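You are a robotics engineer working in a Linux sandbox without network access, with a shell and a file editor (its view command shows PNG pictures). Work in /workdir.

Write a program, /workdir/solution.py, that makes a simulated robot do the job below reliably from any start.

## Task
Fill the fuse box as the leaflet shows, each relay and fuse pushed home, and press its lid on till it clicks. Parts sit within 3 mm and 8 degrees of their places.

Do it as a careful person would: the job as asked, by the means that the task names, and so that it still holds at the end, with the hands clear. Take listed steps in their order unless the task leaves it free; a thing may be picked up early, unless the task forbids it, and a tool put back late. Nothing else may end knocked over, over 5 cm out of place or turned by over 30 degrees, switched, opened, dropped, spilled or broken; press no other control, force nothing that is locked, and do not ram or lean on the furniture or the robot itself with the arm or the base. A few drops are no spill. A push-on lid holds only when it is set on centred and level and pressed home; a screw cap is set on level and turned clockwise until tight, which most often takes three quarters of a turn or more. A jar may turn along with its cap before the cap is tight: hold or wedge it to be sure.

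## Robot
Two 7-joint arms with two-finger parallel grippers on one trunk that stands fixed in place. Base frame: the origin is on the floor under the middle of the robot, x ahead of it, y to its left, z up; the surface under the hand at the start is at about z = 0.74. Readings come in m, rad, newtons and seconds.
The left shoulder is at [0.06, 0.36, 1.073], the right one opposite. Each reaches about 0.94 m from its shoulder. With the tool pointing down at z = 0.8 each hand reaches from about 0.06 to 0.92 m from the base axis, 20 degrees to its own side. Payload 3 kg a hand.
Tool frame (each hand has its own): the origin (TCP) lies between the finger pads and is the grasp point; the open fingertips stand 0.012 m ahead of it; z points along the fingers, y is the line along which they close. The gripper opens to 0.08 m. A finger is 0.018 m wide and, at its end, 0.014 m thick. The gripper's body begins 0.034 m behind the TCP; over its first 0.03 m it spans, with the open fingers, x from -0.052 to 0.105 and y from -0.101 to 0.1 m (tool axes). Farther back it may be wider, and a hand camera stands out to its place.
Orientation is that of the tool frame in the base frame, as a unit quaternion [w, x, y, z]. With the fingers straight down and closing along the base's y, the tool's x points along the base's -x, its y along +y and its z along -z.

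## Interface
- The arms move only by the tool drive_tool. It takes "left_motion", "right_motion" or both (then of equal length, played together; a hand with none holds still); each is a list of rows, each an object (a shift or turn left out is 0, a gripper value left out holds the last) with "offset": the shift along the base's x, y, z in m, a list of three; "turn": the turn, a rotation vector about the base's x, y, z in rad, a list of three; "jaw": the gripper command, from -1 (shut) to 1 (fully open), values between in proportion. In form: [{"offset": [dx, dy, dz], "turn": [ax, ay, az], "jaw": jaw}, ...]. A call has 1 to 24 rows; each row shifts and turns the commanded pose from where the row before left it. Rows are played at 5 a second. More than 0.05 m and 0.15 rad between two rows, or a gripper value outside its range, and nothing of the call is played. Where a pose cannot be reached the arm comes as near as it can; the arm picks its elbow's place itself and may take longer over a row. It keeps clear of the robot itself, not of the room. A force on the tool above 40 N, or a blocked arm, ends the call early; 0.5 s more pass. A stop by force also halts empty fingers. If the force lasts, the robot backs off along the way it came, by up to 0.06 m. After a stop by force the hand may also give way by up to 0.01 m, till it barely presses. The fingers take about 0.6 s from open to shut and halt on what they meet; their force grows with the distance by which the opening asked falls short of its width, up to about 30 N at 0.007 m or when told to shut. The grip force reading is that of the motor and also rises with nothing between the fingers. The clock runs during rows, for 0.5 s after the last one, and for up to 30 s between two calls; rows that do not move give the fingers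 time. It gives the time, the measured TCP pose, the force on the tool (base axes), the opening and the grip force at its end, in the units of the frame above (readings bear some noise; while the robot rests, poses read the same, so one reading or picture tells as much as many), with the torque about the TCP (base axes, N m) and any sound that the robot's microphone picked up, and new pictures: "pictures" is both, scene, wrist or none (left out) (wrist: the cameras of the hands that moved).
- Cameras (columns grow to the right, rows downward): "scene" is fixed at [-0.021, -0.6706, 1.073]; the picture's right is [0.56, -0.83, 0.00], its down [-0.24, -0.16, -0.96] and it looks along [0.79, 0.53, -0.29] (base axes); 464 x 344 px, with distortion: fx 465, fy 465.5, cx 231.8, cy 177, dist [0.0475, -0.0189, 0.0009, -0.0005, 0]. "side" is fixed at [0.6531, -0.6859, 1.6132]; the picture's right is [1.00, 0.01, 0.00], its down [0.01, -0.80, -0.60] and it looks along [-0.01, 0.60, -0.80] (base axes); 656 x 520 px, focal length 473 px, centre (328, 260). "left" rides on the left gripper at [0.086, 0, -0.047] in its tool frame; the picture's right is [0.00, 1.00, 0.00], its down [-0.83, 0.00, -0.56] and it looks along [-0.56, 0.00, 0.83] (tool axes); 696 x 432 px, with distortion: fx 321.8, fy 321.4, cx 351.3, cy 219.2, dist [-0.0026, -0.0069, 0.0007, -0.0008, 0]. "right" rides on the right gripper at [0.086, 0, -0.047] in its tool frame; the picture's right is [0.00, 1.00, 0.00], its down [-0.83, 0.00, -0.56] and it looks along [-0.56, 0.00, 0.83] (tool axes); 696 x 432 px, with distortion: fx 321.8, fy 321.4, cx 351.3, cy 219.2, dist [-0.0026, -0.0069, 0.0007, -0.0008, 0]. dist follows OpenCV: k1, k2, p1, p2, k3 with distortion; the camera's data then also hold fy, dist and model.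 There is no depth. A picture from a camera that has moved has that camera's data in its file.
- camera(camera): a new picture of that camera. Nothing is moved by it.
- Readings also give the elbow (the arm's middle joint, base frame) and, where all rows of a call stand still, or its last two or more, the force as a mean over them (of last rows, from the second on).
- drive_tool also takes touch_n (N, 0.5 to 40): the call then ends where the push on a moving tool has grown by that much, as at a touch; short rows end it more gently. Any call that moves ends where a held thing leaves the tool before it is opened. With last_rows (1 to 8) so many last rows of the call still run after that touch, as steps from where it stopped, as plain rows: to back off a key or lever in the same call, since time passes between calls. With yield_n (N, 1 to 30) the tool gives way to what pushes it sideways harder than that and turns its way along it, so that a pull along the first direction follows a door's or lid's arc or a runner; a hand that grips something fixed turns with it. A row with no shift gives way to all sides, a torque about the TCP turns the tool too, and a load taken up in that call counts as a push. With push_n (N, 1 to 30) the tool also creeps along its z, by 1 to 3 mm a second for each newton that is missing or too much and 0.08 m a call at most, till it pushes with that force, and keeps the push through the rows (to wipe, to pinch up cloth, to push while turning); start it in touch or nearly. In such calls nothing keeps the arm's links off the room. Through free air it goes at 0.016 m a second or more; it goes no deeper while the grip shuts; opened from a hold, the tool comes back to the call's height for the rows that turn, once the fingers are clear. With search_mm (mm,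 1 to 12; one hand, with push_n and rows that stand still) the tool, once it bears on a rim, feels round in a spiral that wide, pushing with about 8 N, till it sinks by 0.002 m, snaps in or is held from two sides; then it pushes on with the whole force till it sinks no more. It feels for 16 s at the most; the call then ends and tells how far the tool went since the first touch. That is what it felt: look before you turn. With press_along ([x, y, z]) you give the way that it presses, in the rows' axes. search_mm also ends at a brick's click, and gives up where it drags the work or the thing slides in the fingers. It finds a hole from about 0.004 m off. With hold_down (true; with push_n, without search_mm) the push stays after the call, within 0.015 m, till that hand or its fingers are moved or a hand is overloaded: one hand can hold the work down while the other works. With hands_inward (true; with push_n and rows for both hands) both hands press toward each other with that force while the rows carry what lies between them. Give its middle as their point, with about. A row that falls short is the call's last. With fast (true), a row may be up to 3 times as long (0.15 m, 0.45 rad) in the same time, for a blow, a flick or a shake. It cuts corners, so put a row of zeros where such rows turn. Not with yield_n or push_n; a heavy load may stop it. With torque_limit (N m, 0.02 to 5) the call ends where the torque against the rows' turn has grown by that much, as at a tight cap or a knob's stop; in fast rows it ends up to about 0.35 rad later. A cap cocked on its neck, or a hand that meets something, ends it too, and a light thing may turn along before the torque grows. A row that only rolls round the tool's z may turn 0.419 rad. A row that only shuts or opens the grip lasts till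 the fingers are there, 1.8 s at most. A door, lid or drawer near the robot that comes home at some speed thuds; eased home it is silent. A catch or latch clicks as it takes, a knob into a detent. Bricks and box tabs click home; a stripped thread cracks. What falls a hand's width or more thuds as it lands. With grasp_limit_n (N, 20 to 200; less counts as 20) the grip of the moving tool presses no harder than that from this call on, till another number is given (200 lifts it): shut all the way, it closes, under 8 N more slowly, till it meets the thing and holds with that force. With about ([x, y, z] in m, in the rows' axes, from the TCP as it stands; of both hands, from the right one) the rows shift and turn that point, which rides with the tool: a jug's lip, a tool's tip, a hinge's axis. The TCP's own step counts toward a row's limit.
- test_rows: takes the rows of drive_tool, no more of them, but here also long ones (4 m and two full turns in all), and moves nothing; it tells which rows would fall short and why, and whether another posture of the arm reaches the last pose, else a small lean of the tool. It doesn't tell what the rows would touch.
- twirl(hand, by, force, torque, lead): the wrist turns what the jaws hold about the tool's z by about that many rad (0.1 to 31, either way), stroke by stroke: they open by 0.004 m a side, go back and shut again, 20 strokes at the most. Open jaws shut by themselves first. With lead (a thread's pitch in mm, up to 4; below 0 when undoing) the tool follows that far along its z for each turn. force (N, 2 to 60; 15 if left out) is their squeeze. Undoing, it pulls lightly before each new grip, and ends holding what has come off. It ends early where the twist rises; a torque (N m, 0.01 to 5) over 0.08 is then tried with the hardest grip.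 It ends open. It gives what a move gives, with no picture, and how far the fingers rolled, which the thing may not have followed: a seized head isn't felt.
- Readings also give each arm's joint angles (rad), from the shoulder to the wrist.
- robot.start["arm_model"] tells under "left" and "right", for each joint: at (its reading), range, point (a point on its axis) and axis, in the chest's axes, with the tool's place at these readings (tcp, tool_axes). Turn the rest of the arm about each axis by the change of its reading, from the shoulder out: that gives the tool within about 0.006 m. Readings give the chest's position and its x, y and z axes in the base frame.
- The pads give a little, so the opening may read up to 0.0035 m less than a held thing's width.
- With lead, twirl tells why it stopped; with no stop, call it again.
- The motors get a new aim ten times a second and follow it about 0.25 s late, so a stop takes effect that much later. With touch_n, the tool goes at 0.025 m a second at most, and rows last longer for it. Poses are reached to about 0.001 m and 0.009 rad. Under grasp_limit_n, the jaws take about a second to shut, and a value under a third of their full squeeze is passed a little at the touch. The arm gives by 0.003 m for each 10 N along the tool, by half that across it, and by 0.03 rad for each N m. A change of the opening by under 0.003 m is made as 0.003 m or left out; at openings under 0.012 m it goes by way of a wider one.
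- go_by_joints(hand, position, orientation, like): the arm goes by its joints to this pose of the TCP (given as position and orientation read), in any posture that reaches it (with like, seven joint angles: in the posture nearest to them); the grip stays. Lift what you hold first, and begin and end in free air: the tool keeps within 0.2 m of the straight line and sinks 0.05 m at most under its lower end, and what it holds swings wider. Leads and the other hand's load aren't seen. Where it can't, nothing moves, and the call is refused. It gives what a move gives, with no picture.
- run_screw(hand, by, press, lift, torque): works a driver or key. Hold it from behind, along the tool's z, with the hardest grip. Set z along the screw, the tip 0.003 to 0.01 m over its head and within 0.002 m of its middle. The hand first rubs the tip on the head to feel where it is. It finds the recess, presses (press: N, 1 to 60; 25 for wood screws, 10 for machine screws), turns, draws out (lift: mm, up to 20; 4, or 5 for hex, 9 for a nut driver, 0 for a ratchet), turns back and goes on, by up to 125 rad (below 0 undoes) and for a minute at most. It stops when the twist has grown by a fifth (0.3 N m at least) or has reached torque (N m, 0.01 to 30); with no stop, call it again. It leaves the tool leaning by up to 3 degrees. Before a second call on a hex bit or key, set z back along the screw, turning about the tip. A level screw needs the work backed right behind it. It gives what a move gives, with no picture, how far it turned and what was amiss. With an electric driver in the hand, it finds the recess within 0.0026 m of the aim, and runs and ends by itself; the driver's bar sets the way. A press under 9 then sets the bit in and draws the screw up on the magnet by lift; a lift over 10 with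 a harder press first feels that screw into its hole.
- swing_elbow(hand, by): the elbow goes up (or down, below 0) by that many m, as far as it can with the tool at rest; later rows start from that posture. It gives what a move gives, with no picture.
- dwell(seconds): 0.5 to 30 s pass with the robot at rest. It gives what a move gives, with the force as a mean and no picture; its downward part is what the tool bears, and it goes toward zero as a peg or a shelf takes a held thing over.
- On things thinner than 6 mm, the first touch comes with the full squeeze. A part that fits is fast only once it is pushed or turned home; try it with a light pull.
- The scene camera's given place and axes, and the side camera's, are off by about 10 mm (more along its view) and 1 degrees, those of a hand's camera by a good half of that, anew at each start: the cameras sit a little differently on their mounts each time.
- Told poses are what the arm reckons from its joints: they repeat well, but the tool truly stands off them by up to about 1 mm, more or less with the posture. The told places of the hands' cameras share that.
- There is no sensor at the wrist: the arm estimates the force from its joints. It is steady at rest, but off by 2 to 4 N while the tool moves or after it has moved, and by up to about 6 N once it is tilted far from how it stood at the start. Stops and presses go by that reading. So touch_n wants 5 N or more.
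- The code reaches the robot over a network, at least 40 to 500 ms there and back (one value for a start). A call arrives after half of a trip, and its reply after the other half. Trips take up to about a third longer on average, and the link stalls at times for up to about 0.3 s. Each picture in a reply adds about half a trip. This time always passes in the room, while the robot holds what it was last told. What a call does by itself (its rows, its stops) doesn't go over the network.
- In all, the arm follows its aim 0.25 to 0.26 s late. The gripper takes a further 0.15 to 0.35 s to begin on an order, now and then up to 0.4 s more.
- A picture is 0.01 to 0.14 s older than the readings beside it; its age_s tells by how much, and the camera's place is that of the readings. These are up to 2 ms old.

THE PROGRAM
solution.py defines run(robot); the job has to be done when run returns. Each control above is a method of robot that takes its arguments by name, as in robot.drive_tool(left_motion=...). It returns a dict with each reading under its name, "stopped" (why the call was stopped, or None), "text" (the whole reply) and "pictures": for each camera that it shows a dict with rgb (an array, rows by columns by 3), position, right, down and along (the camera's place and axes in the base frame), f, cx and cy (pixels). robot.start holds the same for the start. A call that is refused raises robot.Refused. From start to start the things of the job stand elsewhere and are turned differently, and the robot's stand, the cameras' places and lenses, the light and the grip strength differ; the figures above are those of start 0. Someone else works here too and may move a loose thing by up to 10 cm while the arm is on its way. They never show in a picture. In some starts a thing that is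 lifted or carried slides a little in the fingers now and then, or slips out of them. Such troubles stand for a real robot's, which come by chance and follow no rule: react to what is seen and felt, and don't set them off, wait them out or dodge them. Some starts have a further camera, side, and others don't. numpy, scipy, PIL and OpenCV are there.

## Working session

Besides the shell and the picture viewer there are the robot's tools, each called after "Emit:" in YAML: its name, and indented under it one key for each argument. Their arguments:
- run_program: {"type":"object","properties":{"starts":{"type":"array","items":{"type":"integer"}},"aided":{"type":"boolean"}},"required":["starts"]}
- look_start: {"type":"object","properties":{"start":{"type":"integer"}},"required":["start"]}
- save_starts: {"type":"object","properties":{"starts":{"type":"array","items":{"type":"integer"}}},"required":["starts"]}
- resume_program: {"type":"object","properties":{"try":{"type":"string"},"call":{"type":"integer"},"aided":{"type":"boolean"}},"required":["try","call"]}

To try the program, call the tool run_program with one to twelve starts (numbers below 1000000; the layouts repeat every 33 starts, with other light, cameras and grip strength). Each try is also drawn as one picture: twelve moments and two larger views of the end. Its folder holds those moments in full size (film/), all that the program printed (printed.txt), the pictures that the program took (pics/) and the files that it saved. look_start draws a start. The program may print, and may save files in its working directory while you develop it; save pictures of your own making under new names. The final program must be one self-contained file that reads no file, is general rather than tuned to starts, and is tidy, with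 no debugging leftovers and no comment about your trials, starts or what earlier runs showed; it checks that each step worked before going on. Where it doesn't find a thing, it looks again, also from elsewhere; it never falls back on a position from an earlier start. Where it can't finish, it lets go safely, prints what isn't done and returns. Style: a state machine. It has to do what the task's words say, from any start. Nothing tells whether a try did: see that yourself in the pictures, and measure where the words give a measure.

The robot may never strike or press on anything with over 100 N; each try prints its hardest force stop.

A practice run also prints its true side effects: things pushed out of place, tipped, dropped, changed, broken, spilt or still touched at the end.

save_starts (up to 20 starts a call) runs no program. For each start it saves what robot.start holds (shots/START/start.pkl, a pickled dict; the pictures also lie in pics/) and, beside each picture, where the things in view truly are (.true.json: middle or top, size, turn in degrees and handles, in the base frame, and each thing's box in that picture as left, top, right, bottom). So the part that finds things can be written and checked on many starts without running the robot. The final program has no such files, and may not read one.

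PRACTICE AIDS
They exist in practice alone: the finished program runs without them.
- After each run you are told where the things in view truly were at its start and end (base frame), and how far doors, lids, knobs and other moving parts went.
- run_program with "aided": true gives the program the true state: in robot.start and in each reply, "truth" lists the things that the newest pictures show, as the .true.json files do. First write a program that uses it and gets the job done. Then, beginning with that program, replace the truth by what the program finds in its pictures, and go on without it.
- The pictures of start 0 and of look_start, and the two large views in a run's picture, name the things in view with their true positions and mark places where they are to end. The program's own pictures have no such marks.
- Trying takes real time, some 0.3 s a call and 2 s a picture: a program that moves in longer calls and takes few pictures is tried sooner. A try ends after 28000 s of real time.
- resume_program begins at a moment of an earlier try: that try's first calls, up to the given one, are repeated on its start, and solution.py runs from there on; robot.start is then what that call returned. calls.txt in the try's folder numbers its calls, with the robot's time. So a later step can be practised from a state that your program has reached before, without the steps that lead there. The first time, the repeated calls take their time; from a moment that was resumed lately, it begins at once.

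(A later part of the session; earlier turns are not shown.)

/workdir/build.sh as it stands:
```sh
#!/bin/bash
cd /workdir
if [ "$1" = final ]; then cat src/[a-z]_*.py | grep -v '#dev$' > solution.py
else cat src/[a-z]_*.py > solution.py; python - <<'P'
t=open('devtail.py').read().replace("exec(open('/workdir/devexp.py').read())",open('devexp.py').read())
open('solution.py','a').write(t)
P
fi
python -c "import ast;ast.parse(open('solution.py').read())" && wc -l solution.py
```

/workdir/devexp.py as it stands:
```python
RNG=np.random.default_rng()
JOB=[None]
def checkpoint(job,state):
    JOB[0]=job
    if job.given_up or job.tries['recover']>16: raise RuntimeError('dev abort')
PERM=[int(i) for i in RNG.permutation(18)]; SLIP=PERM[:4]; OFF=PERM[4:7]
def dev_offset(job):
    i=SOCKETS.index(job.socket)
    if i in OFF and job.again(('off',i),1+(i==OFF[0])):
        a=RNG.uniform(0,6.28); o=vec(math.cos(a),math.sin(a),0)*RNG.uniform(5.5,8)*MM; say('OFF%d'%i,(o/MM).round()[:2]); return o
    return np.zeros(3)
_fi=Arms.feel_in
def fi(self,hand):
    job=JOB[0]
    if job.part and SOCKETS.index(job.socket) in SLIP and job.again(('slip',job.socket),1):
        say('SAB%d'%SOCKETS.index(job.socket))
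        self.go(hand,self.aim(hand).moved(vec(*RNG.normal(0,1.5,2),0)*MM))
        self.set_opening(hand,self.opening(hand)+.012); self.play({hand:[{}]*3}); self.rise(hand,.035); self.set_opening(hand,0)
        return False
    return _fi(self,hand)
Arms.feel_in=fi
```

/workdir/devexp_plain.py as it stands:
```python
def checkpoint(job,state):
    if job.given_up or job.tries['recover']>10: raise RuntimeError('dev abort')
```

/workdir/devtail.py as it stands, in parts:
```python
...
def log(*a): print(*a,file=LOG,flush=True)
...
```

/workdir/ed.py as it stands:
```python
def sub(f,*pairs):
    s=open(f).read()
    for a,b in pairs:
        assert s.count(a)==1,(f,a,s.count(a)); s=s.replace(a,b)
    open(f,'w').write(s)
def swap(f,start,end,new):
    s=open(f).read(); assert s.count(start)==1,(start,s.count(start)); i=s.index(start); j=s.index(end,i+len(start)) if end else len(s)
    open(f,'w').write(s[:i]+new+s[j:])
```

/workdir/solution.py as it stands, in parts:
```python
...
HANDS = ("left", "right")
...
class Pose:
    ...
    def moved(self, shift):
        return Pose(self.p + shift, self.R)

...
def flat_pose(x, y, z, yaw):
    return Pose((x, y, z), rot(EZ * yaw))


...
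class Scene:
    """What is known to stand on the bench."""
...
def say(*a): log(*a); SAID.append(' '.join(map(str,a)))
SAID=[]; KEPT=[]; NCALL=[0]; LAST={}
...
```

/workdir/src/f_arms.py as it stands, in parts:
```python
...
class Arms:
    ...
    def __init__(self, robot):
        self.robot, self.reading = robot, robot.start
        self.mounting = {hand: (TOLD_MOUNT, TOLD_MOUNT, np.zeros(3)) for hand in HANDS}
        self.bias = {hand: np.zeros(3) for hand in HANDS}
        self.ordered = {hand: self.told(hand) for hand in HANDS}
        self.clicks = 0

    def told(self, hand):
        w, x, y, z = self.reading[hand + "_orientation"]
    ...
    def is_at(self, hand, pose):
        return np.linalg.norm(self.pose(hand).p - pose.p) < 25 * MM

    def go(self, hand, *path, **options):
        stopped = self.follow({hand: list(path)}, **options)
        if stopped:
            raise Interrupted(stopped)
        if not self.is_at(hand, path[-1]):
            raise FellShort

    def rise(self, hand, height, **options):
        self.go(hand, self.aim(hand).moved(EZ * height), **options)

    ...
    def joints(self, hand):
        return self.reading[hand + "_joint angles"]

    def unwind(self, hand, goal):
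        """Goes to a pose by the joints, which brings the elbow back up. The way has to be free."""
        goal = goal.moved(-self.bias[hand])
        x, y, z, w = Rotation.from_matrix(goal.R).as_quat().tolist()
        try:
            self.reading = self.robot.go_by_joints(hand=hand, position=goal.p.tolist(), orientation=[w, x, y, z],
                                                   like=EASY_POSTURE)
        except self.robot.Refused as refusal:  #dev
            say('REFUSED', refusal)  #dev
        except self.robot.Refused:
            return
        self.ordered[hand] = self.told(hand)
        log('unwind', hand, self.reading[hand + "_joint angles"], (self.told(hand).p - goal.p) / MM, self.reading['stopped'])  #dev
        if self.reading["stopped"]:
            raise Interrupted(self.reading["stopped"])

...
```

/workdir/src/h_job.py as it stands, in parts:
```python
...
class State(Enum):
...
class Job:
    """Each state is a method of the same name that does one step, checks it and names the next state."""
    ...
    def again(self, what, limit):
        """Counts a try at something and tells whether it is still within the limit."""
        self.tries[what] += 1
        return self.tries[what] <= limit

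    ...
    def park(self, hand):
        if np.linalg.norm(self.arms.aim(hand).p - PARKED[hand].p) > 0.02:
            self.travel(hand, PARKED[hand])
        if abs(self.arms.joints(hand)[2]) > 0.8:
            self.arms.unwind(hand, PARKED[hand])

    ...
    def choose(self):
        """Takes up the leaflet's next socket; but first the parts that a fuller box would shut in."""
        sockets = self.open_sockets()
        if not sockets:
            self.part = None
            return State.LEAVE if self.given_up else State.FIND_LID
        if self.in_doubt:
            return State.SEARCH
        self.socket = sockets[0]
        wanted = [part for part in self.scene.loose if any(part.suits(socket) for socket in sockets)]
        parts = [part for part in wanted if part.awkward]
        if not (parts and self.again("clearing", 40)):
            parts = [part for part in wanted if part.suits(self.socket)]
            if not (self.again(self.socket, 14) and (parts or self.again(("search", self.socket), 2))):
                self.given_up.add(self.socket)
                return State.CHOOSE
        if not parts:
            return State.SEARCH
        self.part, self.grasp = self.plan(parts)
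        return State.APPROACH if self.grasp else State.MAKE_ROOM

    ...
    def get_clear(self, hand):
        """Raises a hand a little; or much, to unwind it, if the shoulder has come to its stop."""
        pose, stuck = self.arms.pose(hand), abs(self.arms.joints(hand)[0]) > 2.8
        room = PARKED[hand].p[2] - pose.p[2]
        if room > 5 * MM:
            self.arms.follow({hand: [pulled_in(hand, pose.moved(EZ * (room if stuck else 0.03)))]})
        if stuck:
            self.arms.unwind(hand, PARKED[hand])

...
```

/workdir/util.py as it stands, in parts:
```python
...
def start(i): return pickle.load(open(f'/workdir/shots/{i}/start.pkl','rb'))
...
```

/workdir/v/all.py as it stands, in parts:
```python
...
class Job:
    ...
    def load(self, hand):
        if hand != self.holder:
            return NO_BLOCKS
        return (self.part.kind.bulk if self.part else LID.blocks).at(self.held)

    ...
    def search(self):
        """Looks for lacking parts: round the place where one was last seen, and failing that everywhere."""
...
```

```bash
cd /workdir && n=$(grep -n "^SLID 375" runs/026_start111/log.txt | cut -d: -f1); sed -n "$((n-9)),$((n+36))p" runs/026_start111/log.txt | cut -c1-170; grep -n "" runs/026_start111/calls.txt | sed -n 386,389p | cut -c1-300
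```

```text
      #368 l 1 t726 [424.1 247.7 782.1] F [1.300 -1.000 -0.700] w35.2 q [-0.2, 0.3, 0.4, 2.7, -0.6, 0.2, -1.7]  
      #369 l 1 t726 [423.1 249.0 780.6] F [1.5 -0.600 -0.900] w35.2 q [-0.2, 0.3, 0.4, 2.7, -0.6, 0.2, -1.7]  
      #370 l 1 t727 [423.9 247.6 782.1] F [1.8 -0.800 -0.100] w35.2 q [-0.2, 0.3, 0.4, 2.7, -0.6, 0.2, -1.7]  
      #371 l 10 t730 [423.5 247.5 755.8] F [1.9 -1.300 0.500] w35.2 q [-0.1, 0.4, 0.2, 2.7, -0.8, 0.1, -1.5]  
descend [0.054 -0.481 1.163] None
      #372 l 1 t731 [423.5 247.6 755.8] F [2.0 -1.400 0.300] w22.2 q [-0.1, 0.4, 0.2, 2.7, -0.8, 0.1, -1.5]  
      #373 l 4 t733 [423.7 247.8 815.6] F [1.300 -1.200 -1.000] w21.7 q [-0.4, 0.2, 0.6, 2.8, -0.4, 0.3, -1.8]  
== HAND_OVER 732.7 blue narrow relay (socket at 0, 37 mm)
      #374 l 7 t736 [398.5 0.828 822.1] F [2.1 -1.300 -1.300] w21.7 q [0.3, 0.4, 0.5, 2.4, -0.4, 0.5, -0.5]  
SLID 375 0.22
held 0.96 [2.2 -0.015 8.2] [0.000 41.8 -0.000] 0.0217
NOHAND 375
== PUT_DOWN 735.5 blue narrow relay (socket at 0, 37 mm)
      #376 l 6 t738 [388.8 0.552 846.2] F [1.5 -0.100 0.200] w21.7 q [-0.5, 0.7, 1.0, 2.7, -0.3, -0.2, -1.0]  
      #377 l 2 t739 [388.9 0.652 801.2] F [1.9 0.600 0.400] w21.7 q [-0.4, 0.8, 0.9, 2.6, -0.3, -0.3, -1.0]  
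      #378 l 6 t741 [388.9 0.652 784.5] F [2.7 0.400 -0.800] w21.7 q [-0.3, 0.9, 0.8, 2.6, -0.3, -0.3, -1.1]  
put [0.390 -0.000 0.784] [-0.829 0.652 0.298] None
      #379 l 1 t742 [388.9 0.552 784.5] F [2.8 0.400 -0.600] w31.7 q [-0.3, 0.9, 0.8, 2.6, -0.3, -0.3, -1.1]  
      #380 l 2 t744 [389.0 0.052 844.9] F [1.7 -0.900 0.800] w31.7 q [-0.5, 0.7, 1.0, 2.7, -0.3, -0.2, -1.0]  
== SEARCH 743.7 blue narrow relay (socket at 0, 37 mm)
      #381 l 14 t748 [376.0 388.5 933.0] F [1.8 -1.100 -0.900] w31.7 q [-0.2, -0.0, -0.1, 2.5, -2.7, -0.6, 1.7]  
      #383 l 5 t750 [374.6 408.7 935.7] F [2.0 -0.500 -0.700] w31.7 q [0.6, -0.1, -0.9, 2.5, -2.8, -0.6, 1.8]  
      #385 l 5 t752 [374.2 418.6 936.1] F [1.7 -0.600 -0.200] w31.7 q [0.6, -0.1, -0.9, 2.5, -2.9, -0.6, 1.8]  
FOUND 386 False []
== CHOOSE 751.7 blue narrow relay (socket at 0, 37 mm)
== SEARCH 751.7 blue narrow relay (socket at 0, 37 mm)
      #387 l 5 t754 [374.5 423.0 935.7] F [2.0 -0.500 0.0] w79.8 q [0.6, -0.1, -0.9, 2.5, -2.9, -0.6, 1.8]  
INT SEARCH 387 short
== RECOVER 754.2 blue narrow relay (socket at 0, 37 mm)
      #388 l 1 t755 [373.7 422.4 936.9] F [0.600 -0.400 -0.300] w79.8 q [0.5, -0.1, -0.8, 2.5, -2.9, -0.6, 1.8]  
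== CHOOSE 755.1 blue narrow relay (socket at 0, 37 mm)
== SEARCH 755.1 blue narrow relay (socket at 0, 37 mm)
      #389 l 5 t756 [373.9 425.9 936.9] F [1.6 -1.100 -0.900] w79.8 q [0.5, -0.1, -0.8, 2.5, -2.9, -0.6, 1.8]  
INT SEARCH 389 short
== RECOVER 756.0 blue narrow relay (socket at 0, 37 mm)
      #390 l 1 t757 [374.0 426.3 938.3] F [0.900 -0.600 -0.600] w79.8 q [0.4, -0.1, -0.8, 2.5, -2.9, -0.6, 1.8]  
== CHOOSE 756.9 blue narrow relay (socket at 0, 37 mm)
== SEARCH 756.9 blue narrow relay (socket at 0, 37 mm)
      #391 l 4 t758 [374.0 426.3 938.2] F [0.800 -0.700 -0.600] w79.8 q [0.4, -0.1, -0.8, 2.5, -2.9, -0.6, 1.8]  
INT SEARCH 391 short
== RECOVER 757.7 blue narrow relay (socket at 0, 37 mm)
      #392 l 1 t759 [373.9 426.3 938.2] F [0.800 -0.700 -0.600] w79.8 q [0.4, -0.1, -0.8, 2.5, -2.9, -0.6, 1.8]  
== CHOOSE 758.6 blue narrow relay (socket at 0, 37 mm)
== SEARCH 758.6 blue narrow relay (socket at 0, 37 mm)
      #393 l 4 t760 [374.0 426.3 938.2] F [0.700 -0.700 -0.600] w79.8 q [0.4, -0.1, -0.8, 2.5, -2.9, -0.6, 1.8]  
INT SEARCH 393 short
386:386 748.5 s drive_tool
387:387 748.7 s camera
388:388 750.5 s drive_tool
389:389 750.7 s camera
```

```bash
cd /workdir && python - <<'E'
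import pickle,glob,re,numpy as np,collections
s=pickle.load(open('shots/0/start.pkl','rb'))
m=s['arm_model']['left']; print([j['range'] for j in m['joints']] if 'joints' in m else m)
Q=[];R=[]
for f in sorted(glob.glob('runs/02[0-36]*/log.txt')):
    for l in open(f):
        x=re.search(r' q \[(.*?)\]',l)
        if x: Q.append(np.array(x.group(1).split(','),float)); R.append(f[5:-8])
Q=np.array(Q);R=np.array(R)
print(np.percentile(Q,[0,.01,.1,1,50,99,99.9,99.99,100],axis=0))
for j,t in((4,2.3),(6,2.8),(0,2.8),(2,2.8)): print(j+1,dict(collections.Counter(R[np.abs(Q[:,j])>t].tolist())))
print('q6<-.25',dict(collections.Counter(R[Q[:,5]<-.25].tolist())))
E
```

```text
{'at': [0.366, -0.14329, 0.08709, 2.2431, 0.01449, 1.04126, 0.44349], 'range': [[-2.86234, 2.86234], [-1.72788, 1.72788], [-2.86234, 2.86234], [0.10472, 3.03687], [-2.86234, 2.86234], [-0.57596, 3.12414], [-3.64774, 2.07694]], 'point': [[0.06, 0.36, 0.0], [0.06, 0.36, 0.0], [0.0178, 0.3762, 0.3128], [0.0912, 0.3403, 0.3245], [0.4275, 0.1787, 0.2018], [0.4275, 0.1787, 0.2018], [0.5069, 0.1408, 0.0948]], 'axis': [[0.0, 0.0, -1.0], [0.3579, 0.9337, 0.0], [0.1334, -0.0511, -0.9897], [0.437, 0.8994, 0.0124], [-0.779, 0.3715, 0.505], [0.4305, 0.9026, 0.0], [0.0, 0.0001, 1.0]], 'slides': [False, False, False, False, False, False, False], 'tcp': [0.5069, 0.1408, -0.0052], 'tool_axes': [[-1.0, 0.0015, 0.0], [0.0015, 1.0, -0.0001], [0.0, -0.0001, -1.0]]}
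[[-2.8     -1.1     -2.5      0.7     -2.9     -0.6     -3.6    ]
 [-2.8     -1.      -2.5      0.8     -2.9     -0.6     -3.6    ]
 [-2.8     -0.9     -2.1      0.9     -2.9     -0.6     -3.3958 ]
 [-2.7     -0.6     -1.2      1.      -1.3      0.      -3.     ]
 [ 0.3      0.4      0.1      2.3      0.       0.6     -0.8    ]
 [ 1.8      1.2      2.       2.8      1.7      1.4      1.6    ]
 [ 2.7      1.3      2.4      2.8      1.8      1.6      1.9    ]
 [ 2.7      1.3      2.5      3.       1.91958  1.7      2.1    ]
 [ 2.7      1.3      2.6      3.       2.1      1.7      2.1    ]]
5 {'020_start22': 5, '022_start44': 8, '022_start56': 2, '023_start103': 2, '023_start104': 5, '026_start111': 37, '026_start4': 2}
7 {'020_start20': 7, '020_start22': 27, '020_start27': 24, '020_start6': 41, '020_start7': 7, '021_start40': 41, '021_start47': 17, '021_start53': 10, '021_start61': 24, '022_start33': 8, '022_start38': 25, '022_start44': 37, '022_start50': 26, '022_start56': 7, '022_start62': 7, '023_start100': 16, '023_start101': 16, '023_start102': 7, '023_start103': 8, '023_start104': 9, '023_start105': 4, '023_start106': 11, '023_start107': 21, '023_start108': 1, '023_start110': 36, '023_start111': 15, '026_start110': 44, '026_start111': 8, '026_start4': 10, '026_start9': 1}
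1 {}
3 {}
q6<-.25 {'020_start14': 6, '020_start22': 3, '020_start6': 3, '021_start40': 3, '022_start44': 2, '022_start50': 3, '023_start105': 5, '023_start106': 2, '023_start109': 9, '023_start110': 5, '026_start111': 43}
```

```bash
cd /workdir && python - <<'E'
import re,numpy as np
for r in('020_start22','022_start44','023_start104','023_start103'):
    L=open(f'runs/{r}/log.txt').read().split('\n'); idx=[i for i,l in enumerate(L) if (x:=re.search(r' q \[(.*?)\]',l)) and abs(float(x.group(1).split(',')[4]))>2.3]
    print(r)
    for l in L[idx[0]-3:min(idx[-1]+4,idx[0]+9)]: print('  ',re.sub(r' F \[.*?\]','',l.strip())[:120])
E
```

```text
020_start22
   #405 l 1 t817 [702.6 148.3 835.4] w14.8 q [0.2, 0.7, 0.1, 1.6, -0.2, 0.9, -2.7]
   #406 l 4 t818 [702.4 148.4 895.3] w14.8 q [0.2, 0.6, 0.1, 1.6, -0.2, 1.0, -2.7]
   == PUT_DOWN 818.5 blue narrow relay (socket at 0, 95 mm)
   #407 l 9 t822 [489.3 211.4 823.8] w15.0 q [-0.2, 0.3, 0.5, 2.7, -2.6, 0.8, -0.3]
   #408 l 1 t823 [488.9 210.8 779.6] w15.0 q [-0.1, 0.4, 0.5, 2.6, -2.7, 0.9, -0.3]
   #409 l 6 t825 [489.7 211.9 763.8] w15.0 q [-0.1, 0.5, 0.5, 2.6, -2.7, 1.0, -0.3]
   put [0.490 0.210 0.764] [-0.752 1.9 -0.043] None
   #410 l 1 t826 [489.6 211.9 763.9] w25.1 q [-0.1, 0.5, 0.5, 2.6, -2.7, 1.0, -0.3]
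   #411 l 2 t827 [489.7 211.7 823.6] w25.1 q [-0.2, 0.3, 0.5, 2.7, -2.6, 0.8, -0.3]
   == SEARCH 826.6 blue narrow relay (socket at 0, 95 mm)
   #412 l 24 t832 [494.5 214.3 945.9] w79.9 q [-0.2, 0.1, 0.6, 2.3, -0.0, 1.1, 0.1]
   #413 l 2 t833 [495.0 214.3 955.8] w79.9 q [-0.2, 0.0, 0.5, 2.3, 0.1, 1.1, 0.3]
022_start44
   == CHOOSE 1516.7 pink cartridge fuse (socket at 0, -71 mm)
   == APPROACH 1516.7 pink cartridge fuse (socket at 0, -71 mm)
   #861 l 24 t1526 [535.4 384.6 953.0] w0.0 q [-1.3, -0.5, 1.4, 2.6, -0.8, 0.3, -1.2]
   #862 l 7 t1529 [564.3 359.7 829.3] w0.0 q [-1.0, 0.6, 1.0, 2.5, -2.4, 1.0, -0.7]
   == DRAG 1528.9 pink cartridge fuse (socket at 0, -71 mm)
   #864 l 1 t1530 [564.2 361.0 813.9] w0.0 q [-0.9, 0.6, 1.0, 2.5, -2.4, 1.0, -0.6]
   #865 l 1 t1531 [564.0 360.2 795.1] w0.0 q [-0.9, 0.7, 0.9, 2.5, -2.4, 1.1, -0.6]
   #866 l 1 t1532 [564.7 362.8 796.5] w0.0 q [-0.9, 0.7, 0.9, 2.5, -2.4, 1.1, -0.6]
   #867 l 1 t1532 [564.7 362.8 796.6] w0.0 q [-0.9, 0.7, 0.9, 2.5, -2.4, 1.1, -0.6]
   #868 l 1 t1533 [564.8 362.0 795.6] w0.0 q [-0.9, 0.7, 0.9, 2.5, -2.4, 1.1, -0.6]
   #869 l 12 t1536 [565.0 362.0 767.3] w0.0 q [-0.9, 0.8, 0.9, 2.5, -2.5, 1.1, -0.6] stopped in row 12 (left hand): the for
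   descend [0.436 -0.202 -1.7] stopped in row 12 (left hand): the force on the tool changed by as much as was asked; the co
023_start104
   #335 r 1 t666 [424.4 -12.9 756.9] w15.0 q [-0.1, 0.7, 0.7, 2.3, -1.0, 0.6, -2.2]
   #336 r 4 t668 [424.0 -13.6 817.0] w15.0 q [-0.2, 0.6, 0.9, 2.3, -0.9, 0.6, -2.4]
   == PUT_DOWN 667.6 brown narrow relay (socket at 0, 66 mm)
   #337 r 8 t670 [414.5 28.7 819.6] w15.0 q [-0.2, 0.6, 0.9, 2.4, -2.8, 0.7, -0.7]
   #338 r 2 t671 [413.7 28.7 788.8] w15.0 q [-0.2, 0.8, 0.9, 2.4, -2.9, 0.8, -0.8]
   #339 r 10 t674 [413.6 30.5 774.4] w15.0 q [-0.0, 0.7, 0.8, 2.4, -2.9, 0.8, -0.7]
   put [0.415 0.030 0.760] [-1.7 0.454 14.7] None
   #340 r 1 t675 [413.6 30.5 774.5] w25.0 q [-0.0, 0.7, 0.8, 2.4, -2.9, 0.8, -0.7]
   #341 r 2 t676 [412.9 30.4 834.4] w25.0 q [-0.1, 0.5, 0.9, 2.4, -2.8, 0.7, -0.6]
   == SEARCH 675.9 brown narrow relay (socket at 0, 66 mm)
   #342 r 24 t681 [377.3 -489.9 953.9] w25.0 q [-0.4, -0.4, 0.1, 2.8, -0.2, 0.8, -1.2]
   #343 r 5 t683 [369.7 -599.0 979.0] w25.0 q [-0.6, -0.3, -0.1, 2.7, -0.0, 0.8, -1.0]
023_start103
   == PUT_DOWN 446.9 grey square relay (socket at 44, -81 mm)
   #238 l 13 t450 [442.3 91.0 827.6] w27.5 q [0.3, 0.3, 0.2, 2.4, -2.2, 0.2, -0.8]
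   #239 l 1 t451 [441.6 89.9 784.0] w27.5 q [0.3, 0.4, 0.3, 2.4, -2.3, 0.3, -0.7]
   #240 l 6 t453 [442.0 90.5 767.0] w27.5 q [0.3, 0.5, 0.3, 2.4, -2.4, 0.3, -0.7]
   put [0.440 0.090 0.767] [2.0 0.499 -0.398] None
   #241 l 1 t454 [441.7 90.6 766.0] w37.4 q [0.3, 0.5, 0.3, 2.4, -2.4, 0.3, -0.7]
   #242 l 2 t455 [441.5 91.3 826.7] w37.4 q [0.3, 0.3, 0.2, 2.4, -2.2, 0.2, -0.8]
   == SEARCH 454.9 grey square relay (socket at 44, -81 mm)
   #243 l 24 t460 [440.0 93.1 941.2] w80.0 q [0.4, 0.1, 0.2, 2.3, 0.0, 1.1, 0.2]
```

```bash
cd /workdir && export OMP_NUM_THREADS=1 OPENBLAS_NUM_THREADS=1 && python - <<'E'
from ed import *
sub('src/f_arms.py',
('''        self.clicks = 0

''','''        self.ranges = {hand: np.array(robot.start["arm_model"][hand]["range"]) for hand in HANDS}
        self.clicks, self.shortfalls = 0, Counter()

'''),
('''        if not self.is_at(hand, path[-1]):
            raise FellShort
''','''        if not self.is_at(hand, path[-1]):
            self.shortfalls[hand] += 1
            raise FellShort
        self.shortfalls[hand] = 0
'''),
('''    def unwind(self, hand, goal):
        """Goes to a pose by the joints, which brings the elbow back up. The way has to be free."""
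        goal = goal.moved(-self.bias[hand])
''','''    def is_stuck(self, hand):
        """Whether a joint has come to its stop, or the arm falls short time and again."""
        return np.abs(self.ranges[hand].T - self.joints(hand)).min() < 0.06 or self.shortfalls[hand] > 1

    def unwind(self, hand, goal):
        """Goes to a pose by the joints, which brings elbow and wrist back. The way has to be free."""
        goal, self.shortfalls[hand] = goal.moved(-self.bias[hand]), 0
'''))
sub('src/h_job.py',
('''        if abs(self.arms.joints(hand)[2]) > 0.8:
''','''        if abs(self.arms.joints(hand)[2]) > 0.8 or abs(self.arms.joints(hand)[4]) > 1.5:
'''),
('''"""Raises a hand a little; or much, to unwind it, if the shoulder has come to its stop."""
        pose, stuck = self.arms.pose(hand), abs(self.arms.joints(hand)[0]) > 2.8''',
'''"""Raises a hand a little; or much, to unwind the arm, if that is stuck."""
        pose, stuck = self.arms.pose(hand), self.arms.is_stuck(hand)
        if stuck: say('STUCK', NCALL[0])  #dev'''),
('''        if not parts:
            return State.SEARCH
''','''        if not parts:
            self.in_doubt = True
            return State.SEARCH
'''))
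E
cp devexp_plain.py devexp.py; ./build.sh; cat > /tmp/tail.py <<'E'


def run(robot):
    job=Job(robot); job.scene=Scene(flat_pose(.585,-.1,.79,0)); a=job.arms
    print(a.joints('left'),a.is_stuck('left'),a.is_stuck('right'))
    job.get_clear('left'); print(a.joints('left'),a.pose('left').p,a.reading['stopped'],SAID)
E
cat /tmp/tail.py >> solution.py; sed -n 392,396p runs/026_start111/calls.txt
```

```text
2285 solution.py
392 754.2 s drive_tool
393 755.1 s drive_tool
394 756.0 s drive_tool
395 756.9 s drive_tool
396 757.7 s drive_tool
```

Emit:
resume_program:
  try: "026_start111"
  call: 393

```text
start 111: the program ran to its end; ended at 761 s after 2 calls; force stops 0; side effects: none; picture: runs/027_start111/film.png
truly, at the start (base frame, m): square relay middle [0.735, 0.193, 0.754], turned -23.0 degrees; square relay middle [0.751, -0.195, 0.754], turned -85.0 degrees; square relay middle [0.751, -0.052, 0.754], turned 90.0 degrees; square relay middle [0.758, 0.022, 0.754], turned 62.0 degrees; narrow relay middle [0.434, 0.287, 0.748], turned 123.0 degrees; narrow relay middle [0.699, -0.026, 0.748], turned -52.0 degrees; narrow relay middle [0.602, 0.309, 0.748], turned -8.0 degrees; cartridge fuse middle [0.479, -0.497, 0.746], turned 115.0 degrees; cartridge fuse middle [0.461, -0.136, 0.746], turned 95.0 degrees; cartridge fuse middle [0.607, -0.445, 0.75], turned -110.0 degrees; cartridge fuse middle [0.499, -0.366, 0.746], turned 68.0 degrees; cartridge fuse middle [0.447, -0.41, 0.746], turned 128.0 degrees; maxi fuse middle [0.711, -0.137, 0.744], turned -54.0 degrees; maxi fuse middle [0.659, -0.258, 0.748], turned 13.0 degrees; maxi fuse middle [0.424, -0.363, 0.744], turned 174.0 degrees; maxi fuse middle [0.458, -0.283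, 0.744], turned -81.0 degrees
truly, at the end (base frame, m): square relay middle [0.629, -0.019, 0.798], turned 180.0 degrees; square relay middle [0.629, -0.181, 0.798], turned 179.0 degrees; square relay middle [0.629, -0.127, 0.798], turned 180.0 degrees; square relay middle [0.629, -0.073, 0.798], turned 180.0 degrees; narrow relay middle [0.585, -0.005, 0.798], turned -1.0 degrees; narrow relay middle [0.585, -0.034, 0.798], turned 0.0 degrees; narrow relay middle [0.381, -0.026, 0.748], turned 28.0 degrees; cartridge fuse middle [0.479, -0.497, 0.746], turned 115.0 degrees; cartridge fuse middle [0.461, -0.136, 0.746], turned 95.0 degrees; cartridge fuse middle [0.601, -0.453, 0.748], turned -104.0 degrees; cartridge fuse middle [0.499, -0.366, 0.746], turned 68.0 degrees; cartridge fuse middle [0.447, -0.41, 0.746], turned 128.0 degrees; maxi fuse middle [0.711, -0.137, 0.744], turned -54.0 degrees; maxi fuse middle [0.659, -0.258, 0.748], turned 13.0 degrees; maxi fuse middle [0.424, -0.363, 0.744], turned 174.0 degrees; maxi fuse middle [0.458, -0.283, 0.744], turned -81.0 degrees
[0.469, -0.061, -0.838, 2.503, -2.878, -0.567, 1.847] True False
[-0.44, -0.347, -0.222, 2.69, -0.112, 0.794, -0.923] [0.370 0.599 0.980] None ['STUCK 0']
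```

```bash
cd /workdir && ls && cat build.sh && cat devexp.py | head -50 && wc -l src/*.py
```

```text
allbox.py
big.pkl
boxfit.py
build.sh
bundle.py
bundle2.py
cal.pkl
cal_all.py
col0.py
data.py
dev_survey.py
devexp.py
devexp_ins.py
devexp_lid.py
devexp_plain.py
devexp_rand.py
devexp_sab.py
devtail.py
dv.py
ed.py
env0.py
flakes.py
he.py
kv.py
lg.py
lg2.py
lg3.py
lg4.py
log.txt
mounts.pkl
parts.pkl
parts0.py
pics
piv.pkl
pnp.pkl
pnp2.pkl
ref.npy
rows.npy
runs
shades.pkl
shots
show.py
solution.py
src
src_bak17
src_bak21
src_bak23
start0
t1.py
t10.py
t11.py
t12.py
t13.py
t14.py
t15.py
t16.py
t17.py
t18.py
t19.py
t2.py
t20.py
t21.py
t22.py
t23.py
t24.py
t25.py
t26.py
t27.py
t28.py
t29.py
t3.py
t30.py
t31.py
t32.py
t33.py
t34.py
t35.py
t36.py
t37.py
t38.py
t39.py
t4.py
t40.py
t41.py
t42.py
t43.py
t5.py
t6.py
t7.py
t8.py
t9.py
tr.py
util.py
v
viz.py
xlib.py
xlib2.py
#!/bin/bash
cd /workdir
if [ "$1" = final ]; then cat src/[a-z]_*.py | grep -v '#dev$' > solution.py
else cat src/[a-z]_*.py > solution.py; python - <<'P'
t=open('devtail.py').read().replace("exec(open('/workdir/devexp.py').read())",open('devexp.py').read())
open('solution.py','a').write(t)
P
fi
python -c "import ast;ast.parse(open('solution.py').read())" && wc -l solution.py
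def checkpoint(job,state):
    if job.given_up or job.tries['recover']>10: raise RuntimeError('dev abort')
   258 src/a_core.py
   189 src/b_model.py
   124 src/c_box.py
   199 src/d_fit.py
   294 src/e_find.py
   216 src/f_arms.py
   332 src/g_plan.py
   639 src/h_job.py
  2251 total
```

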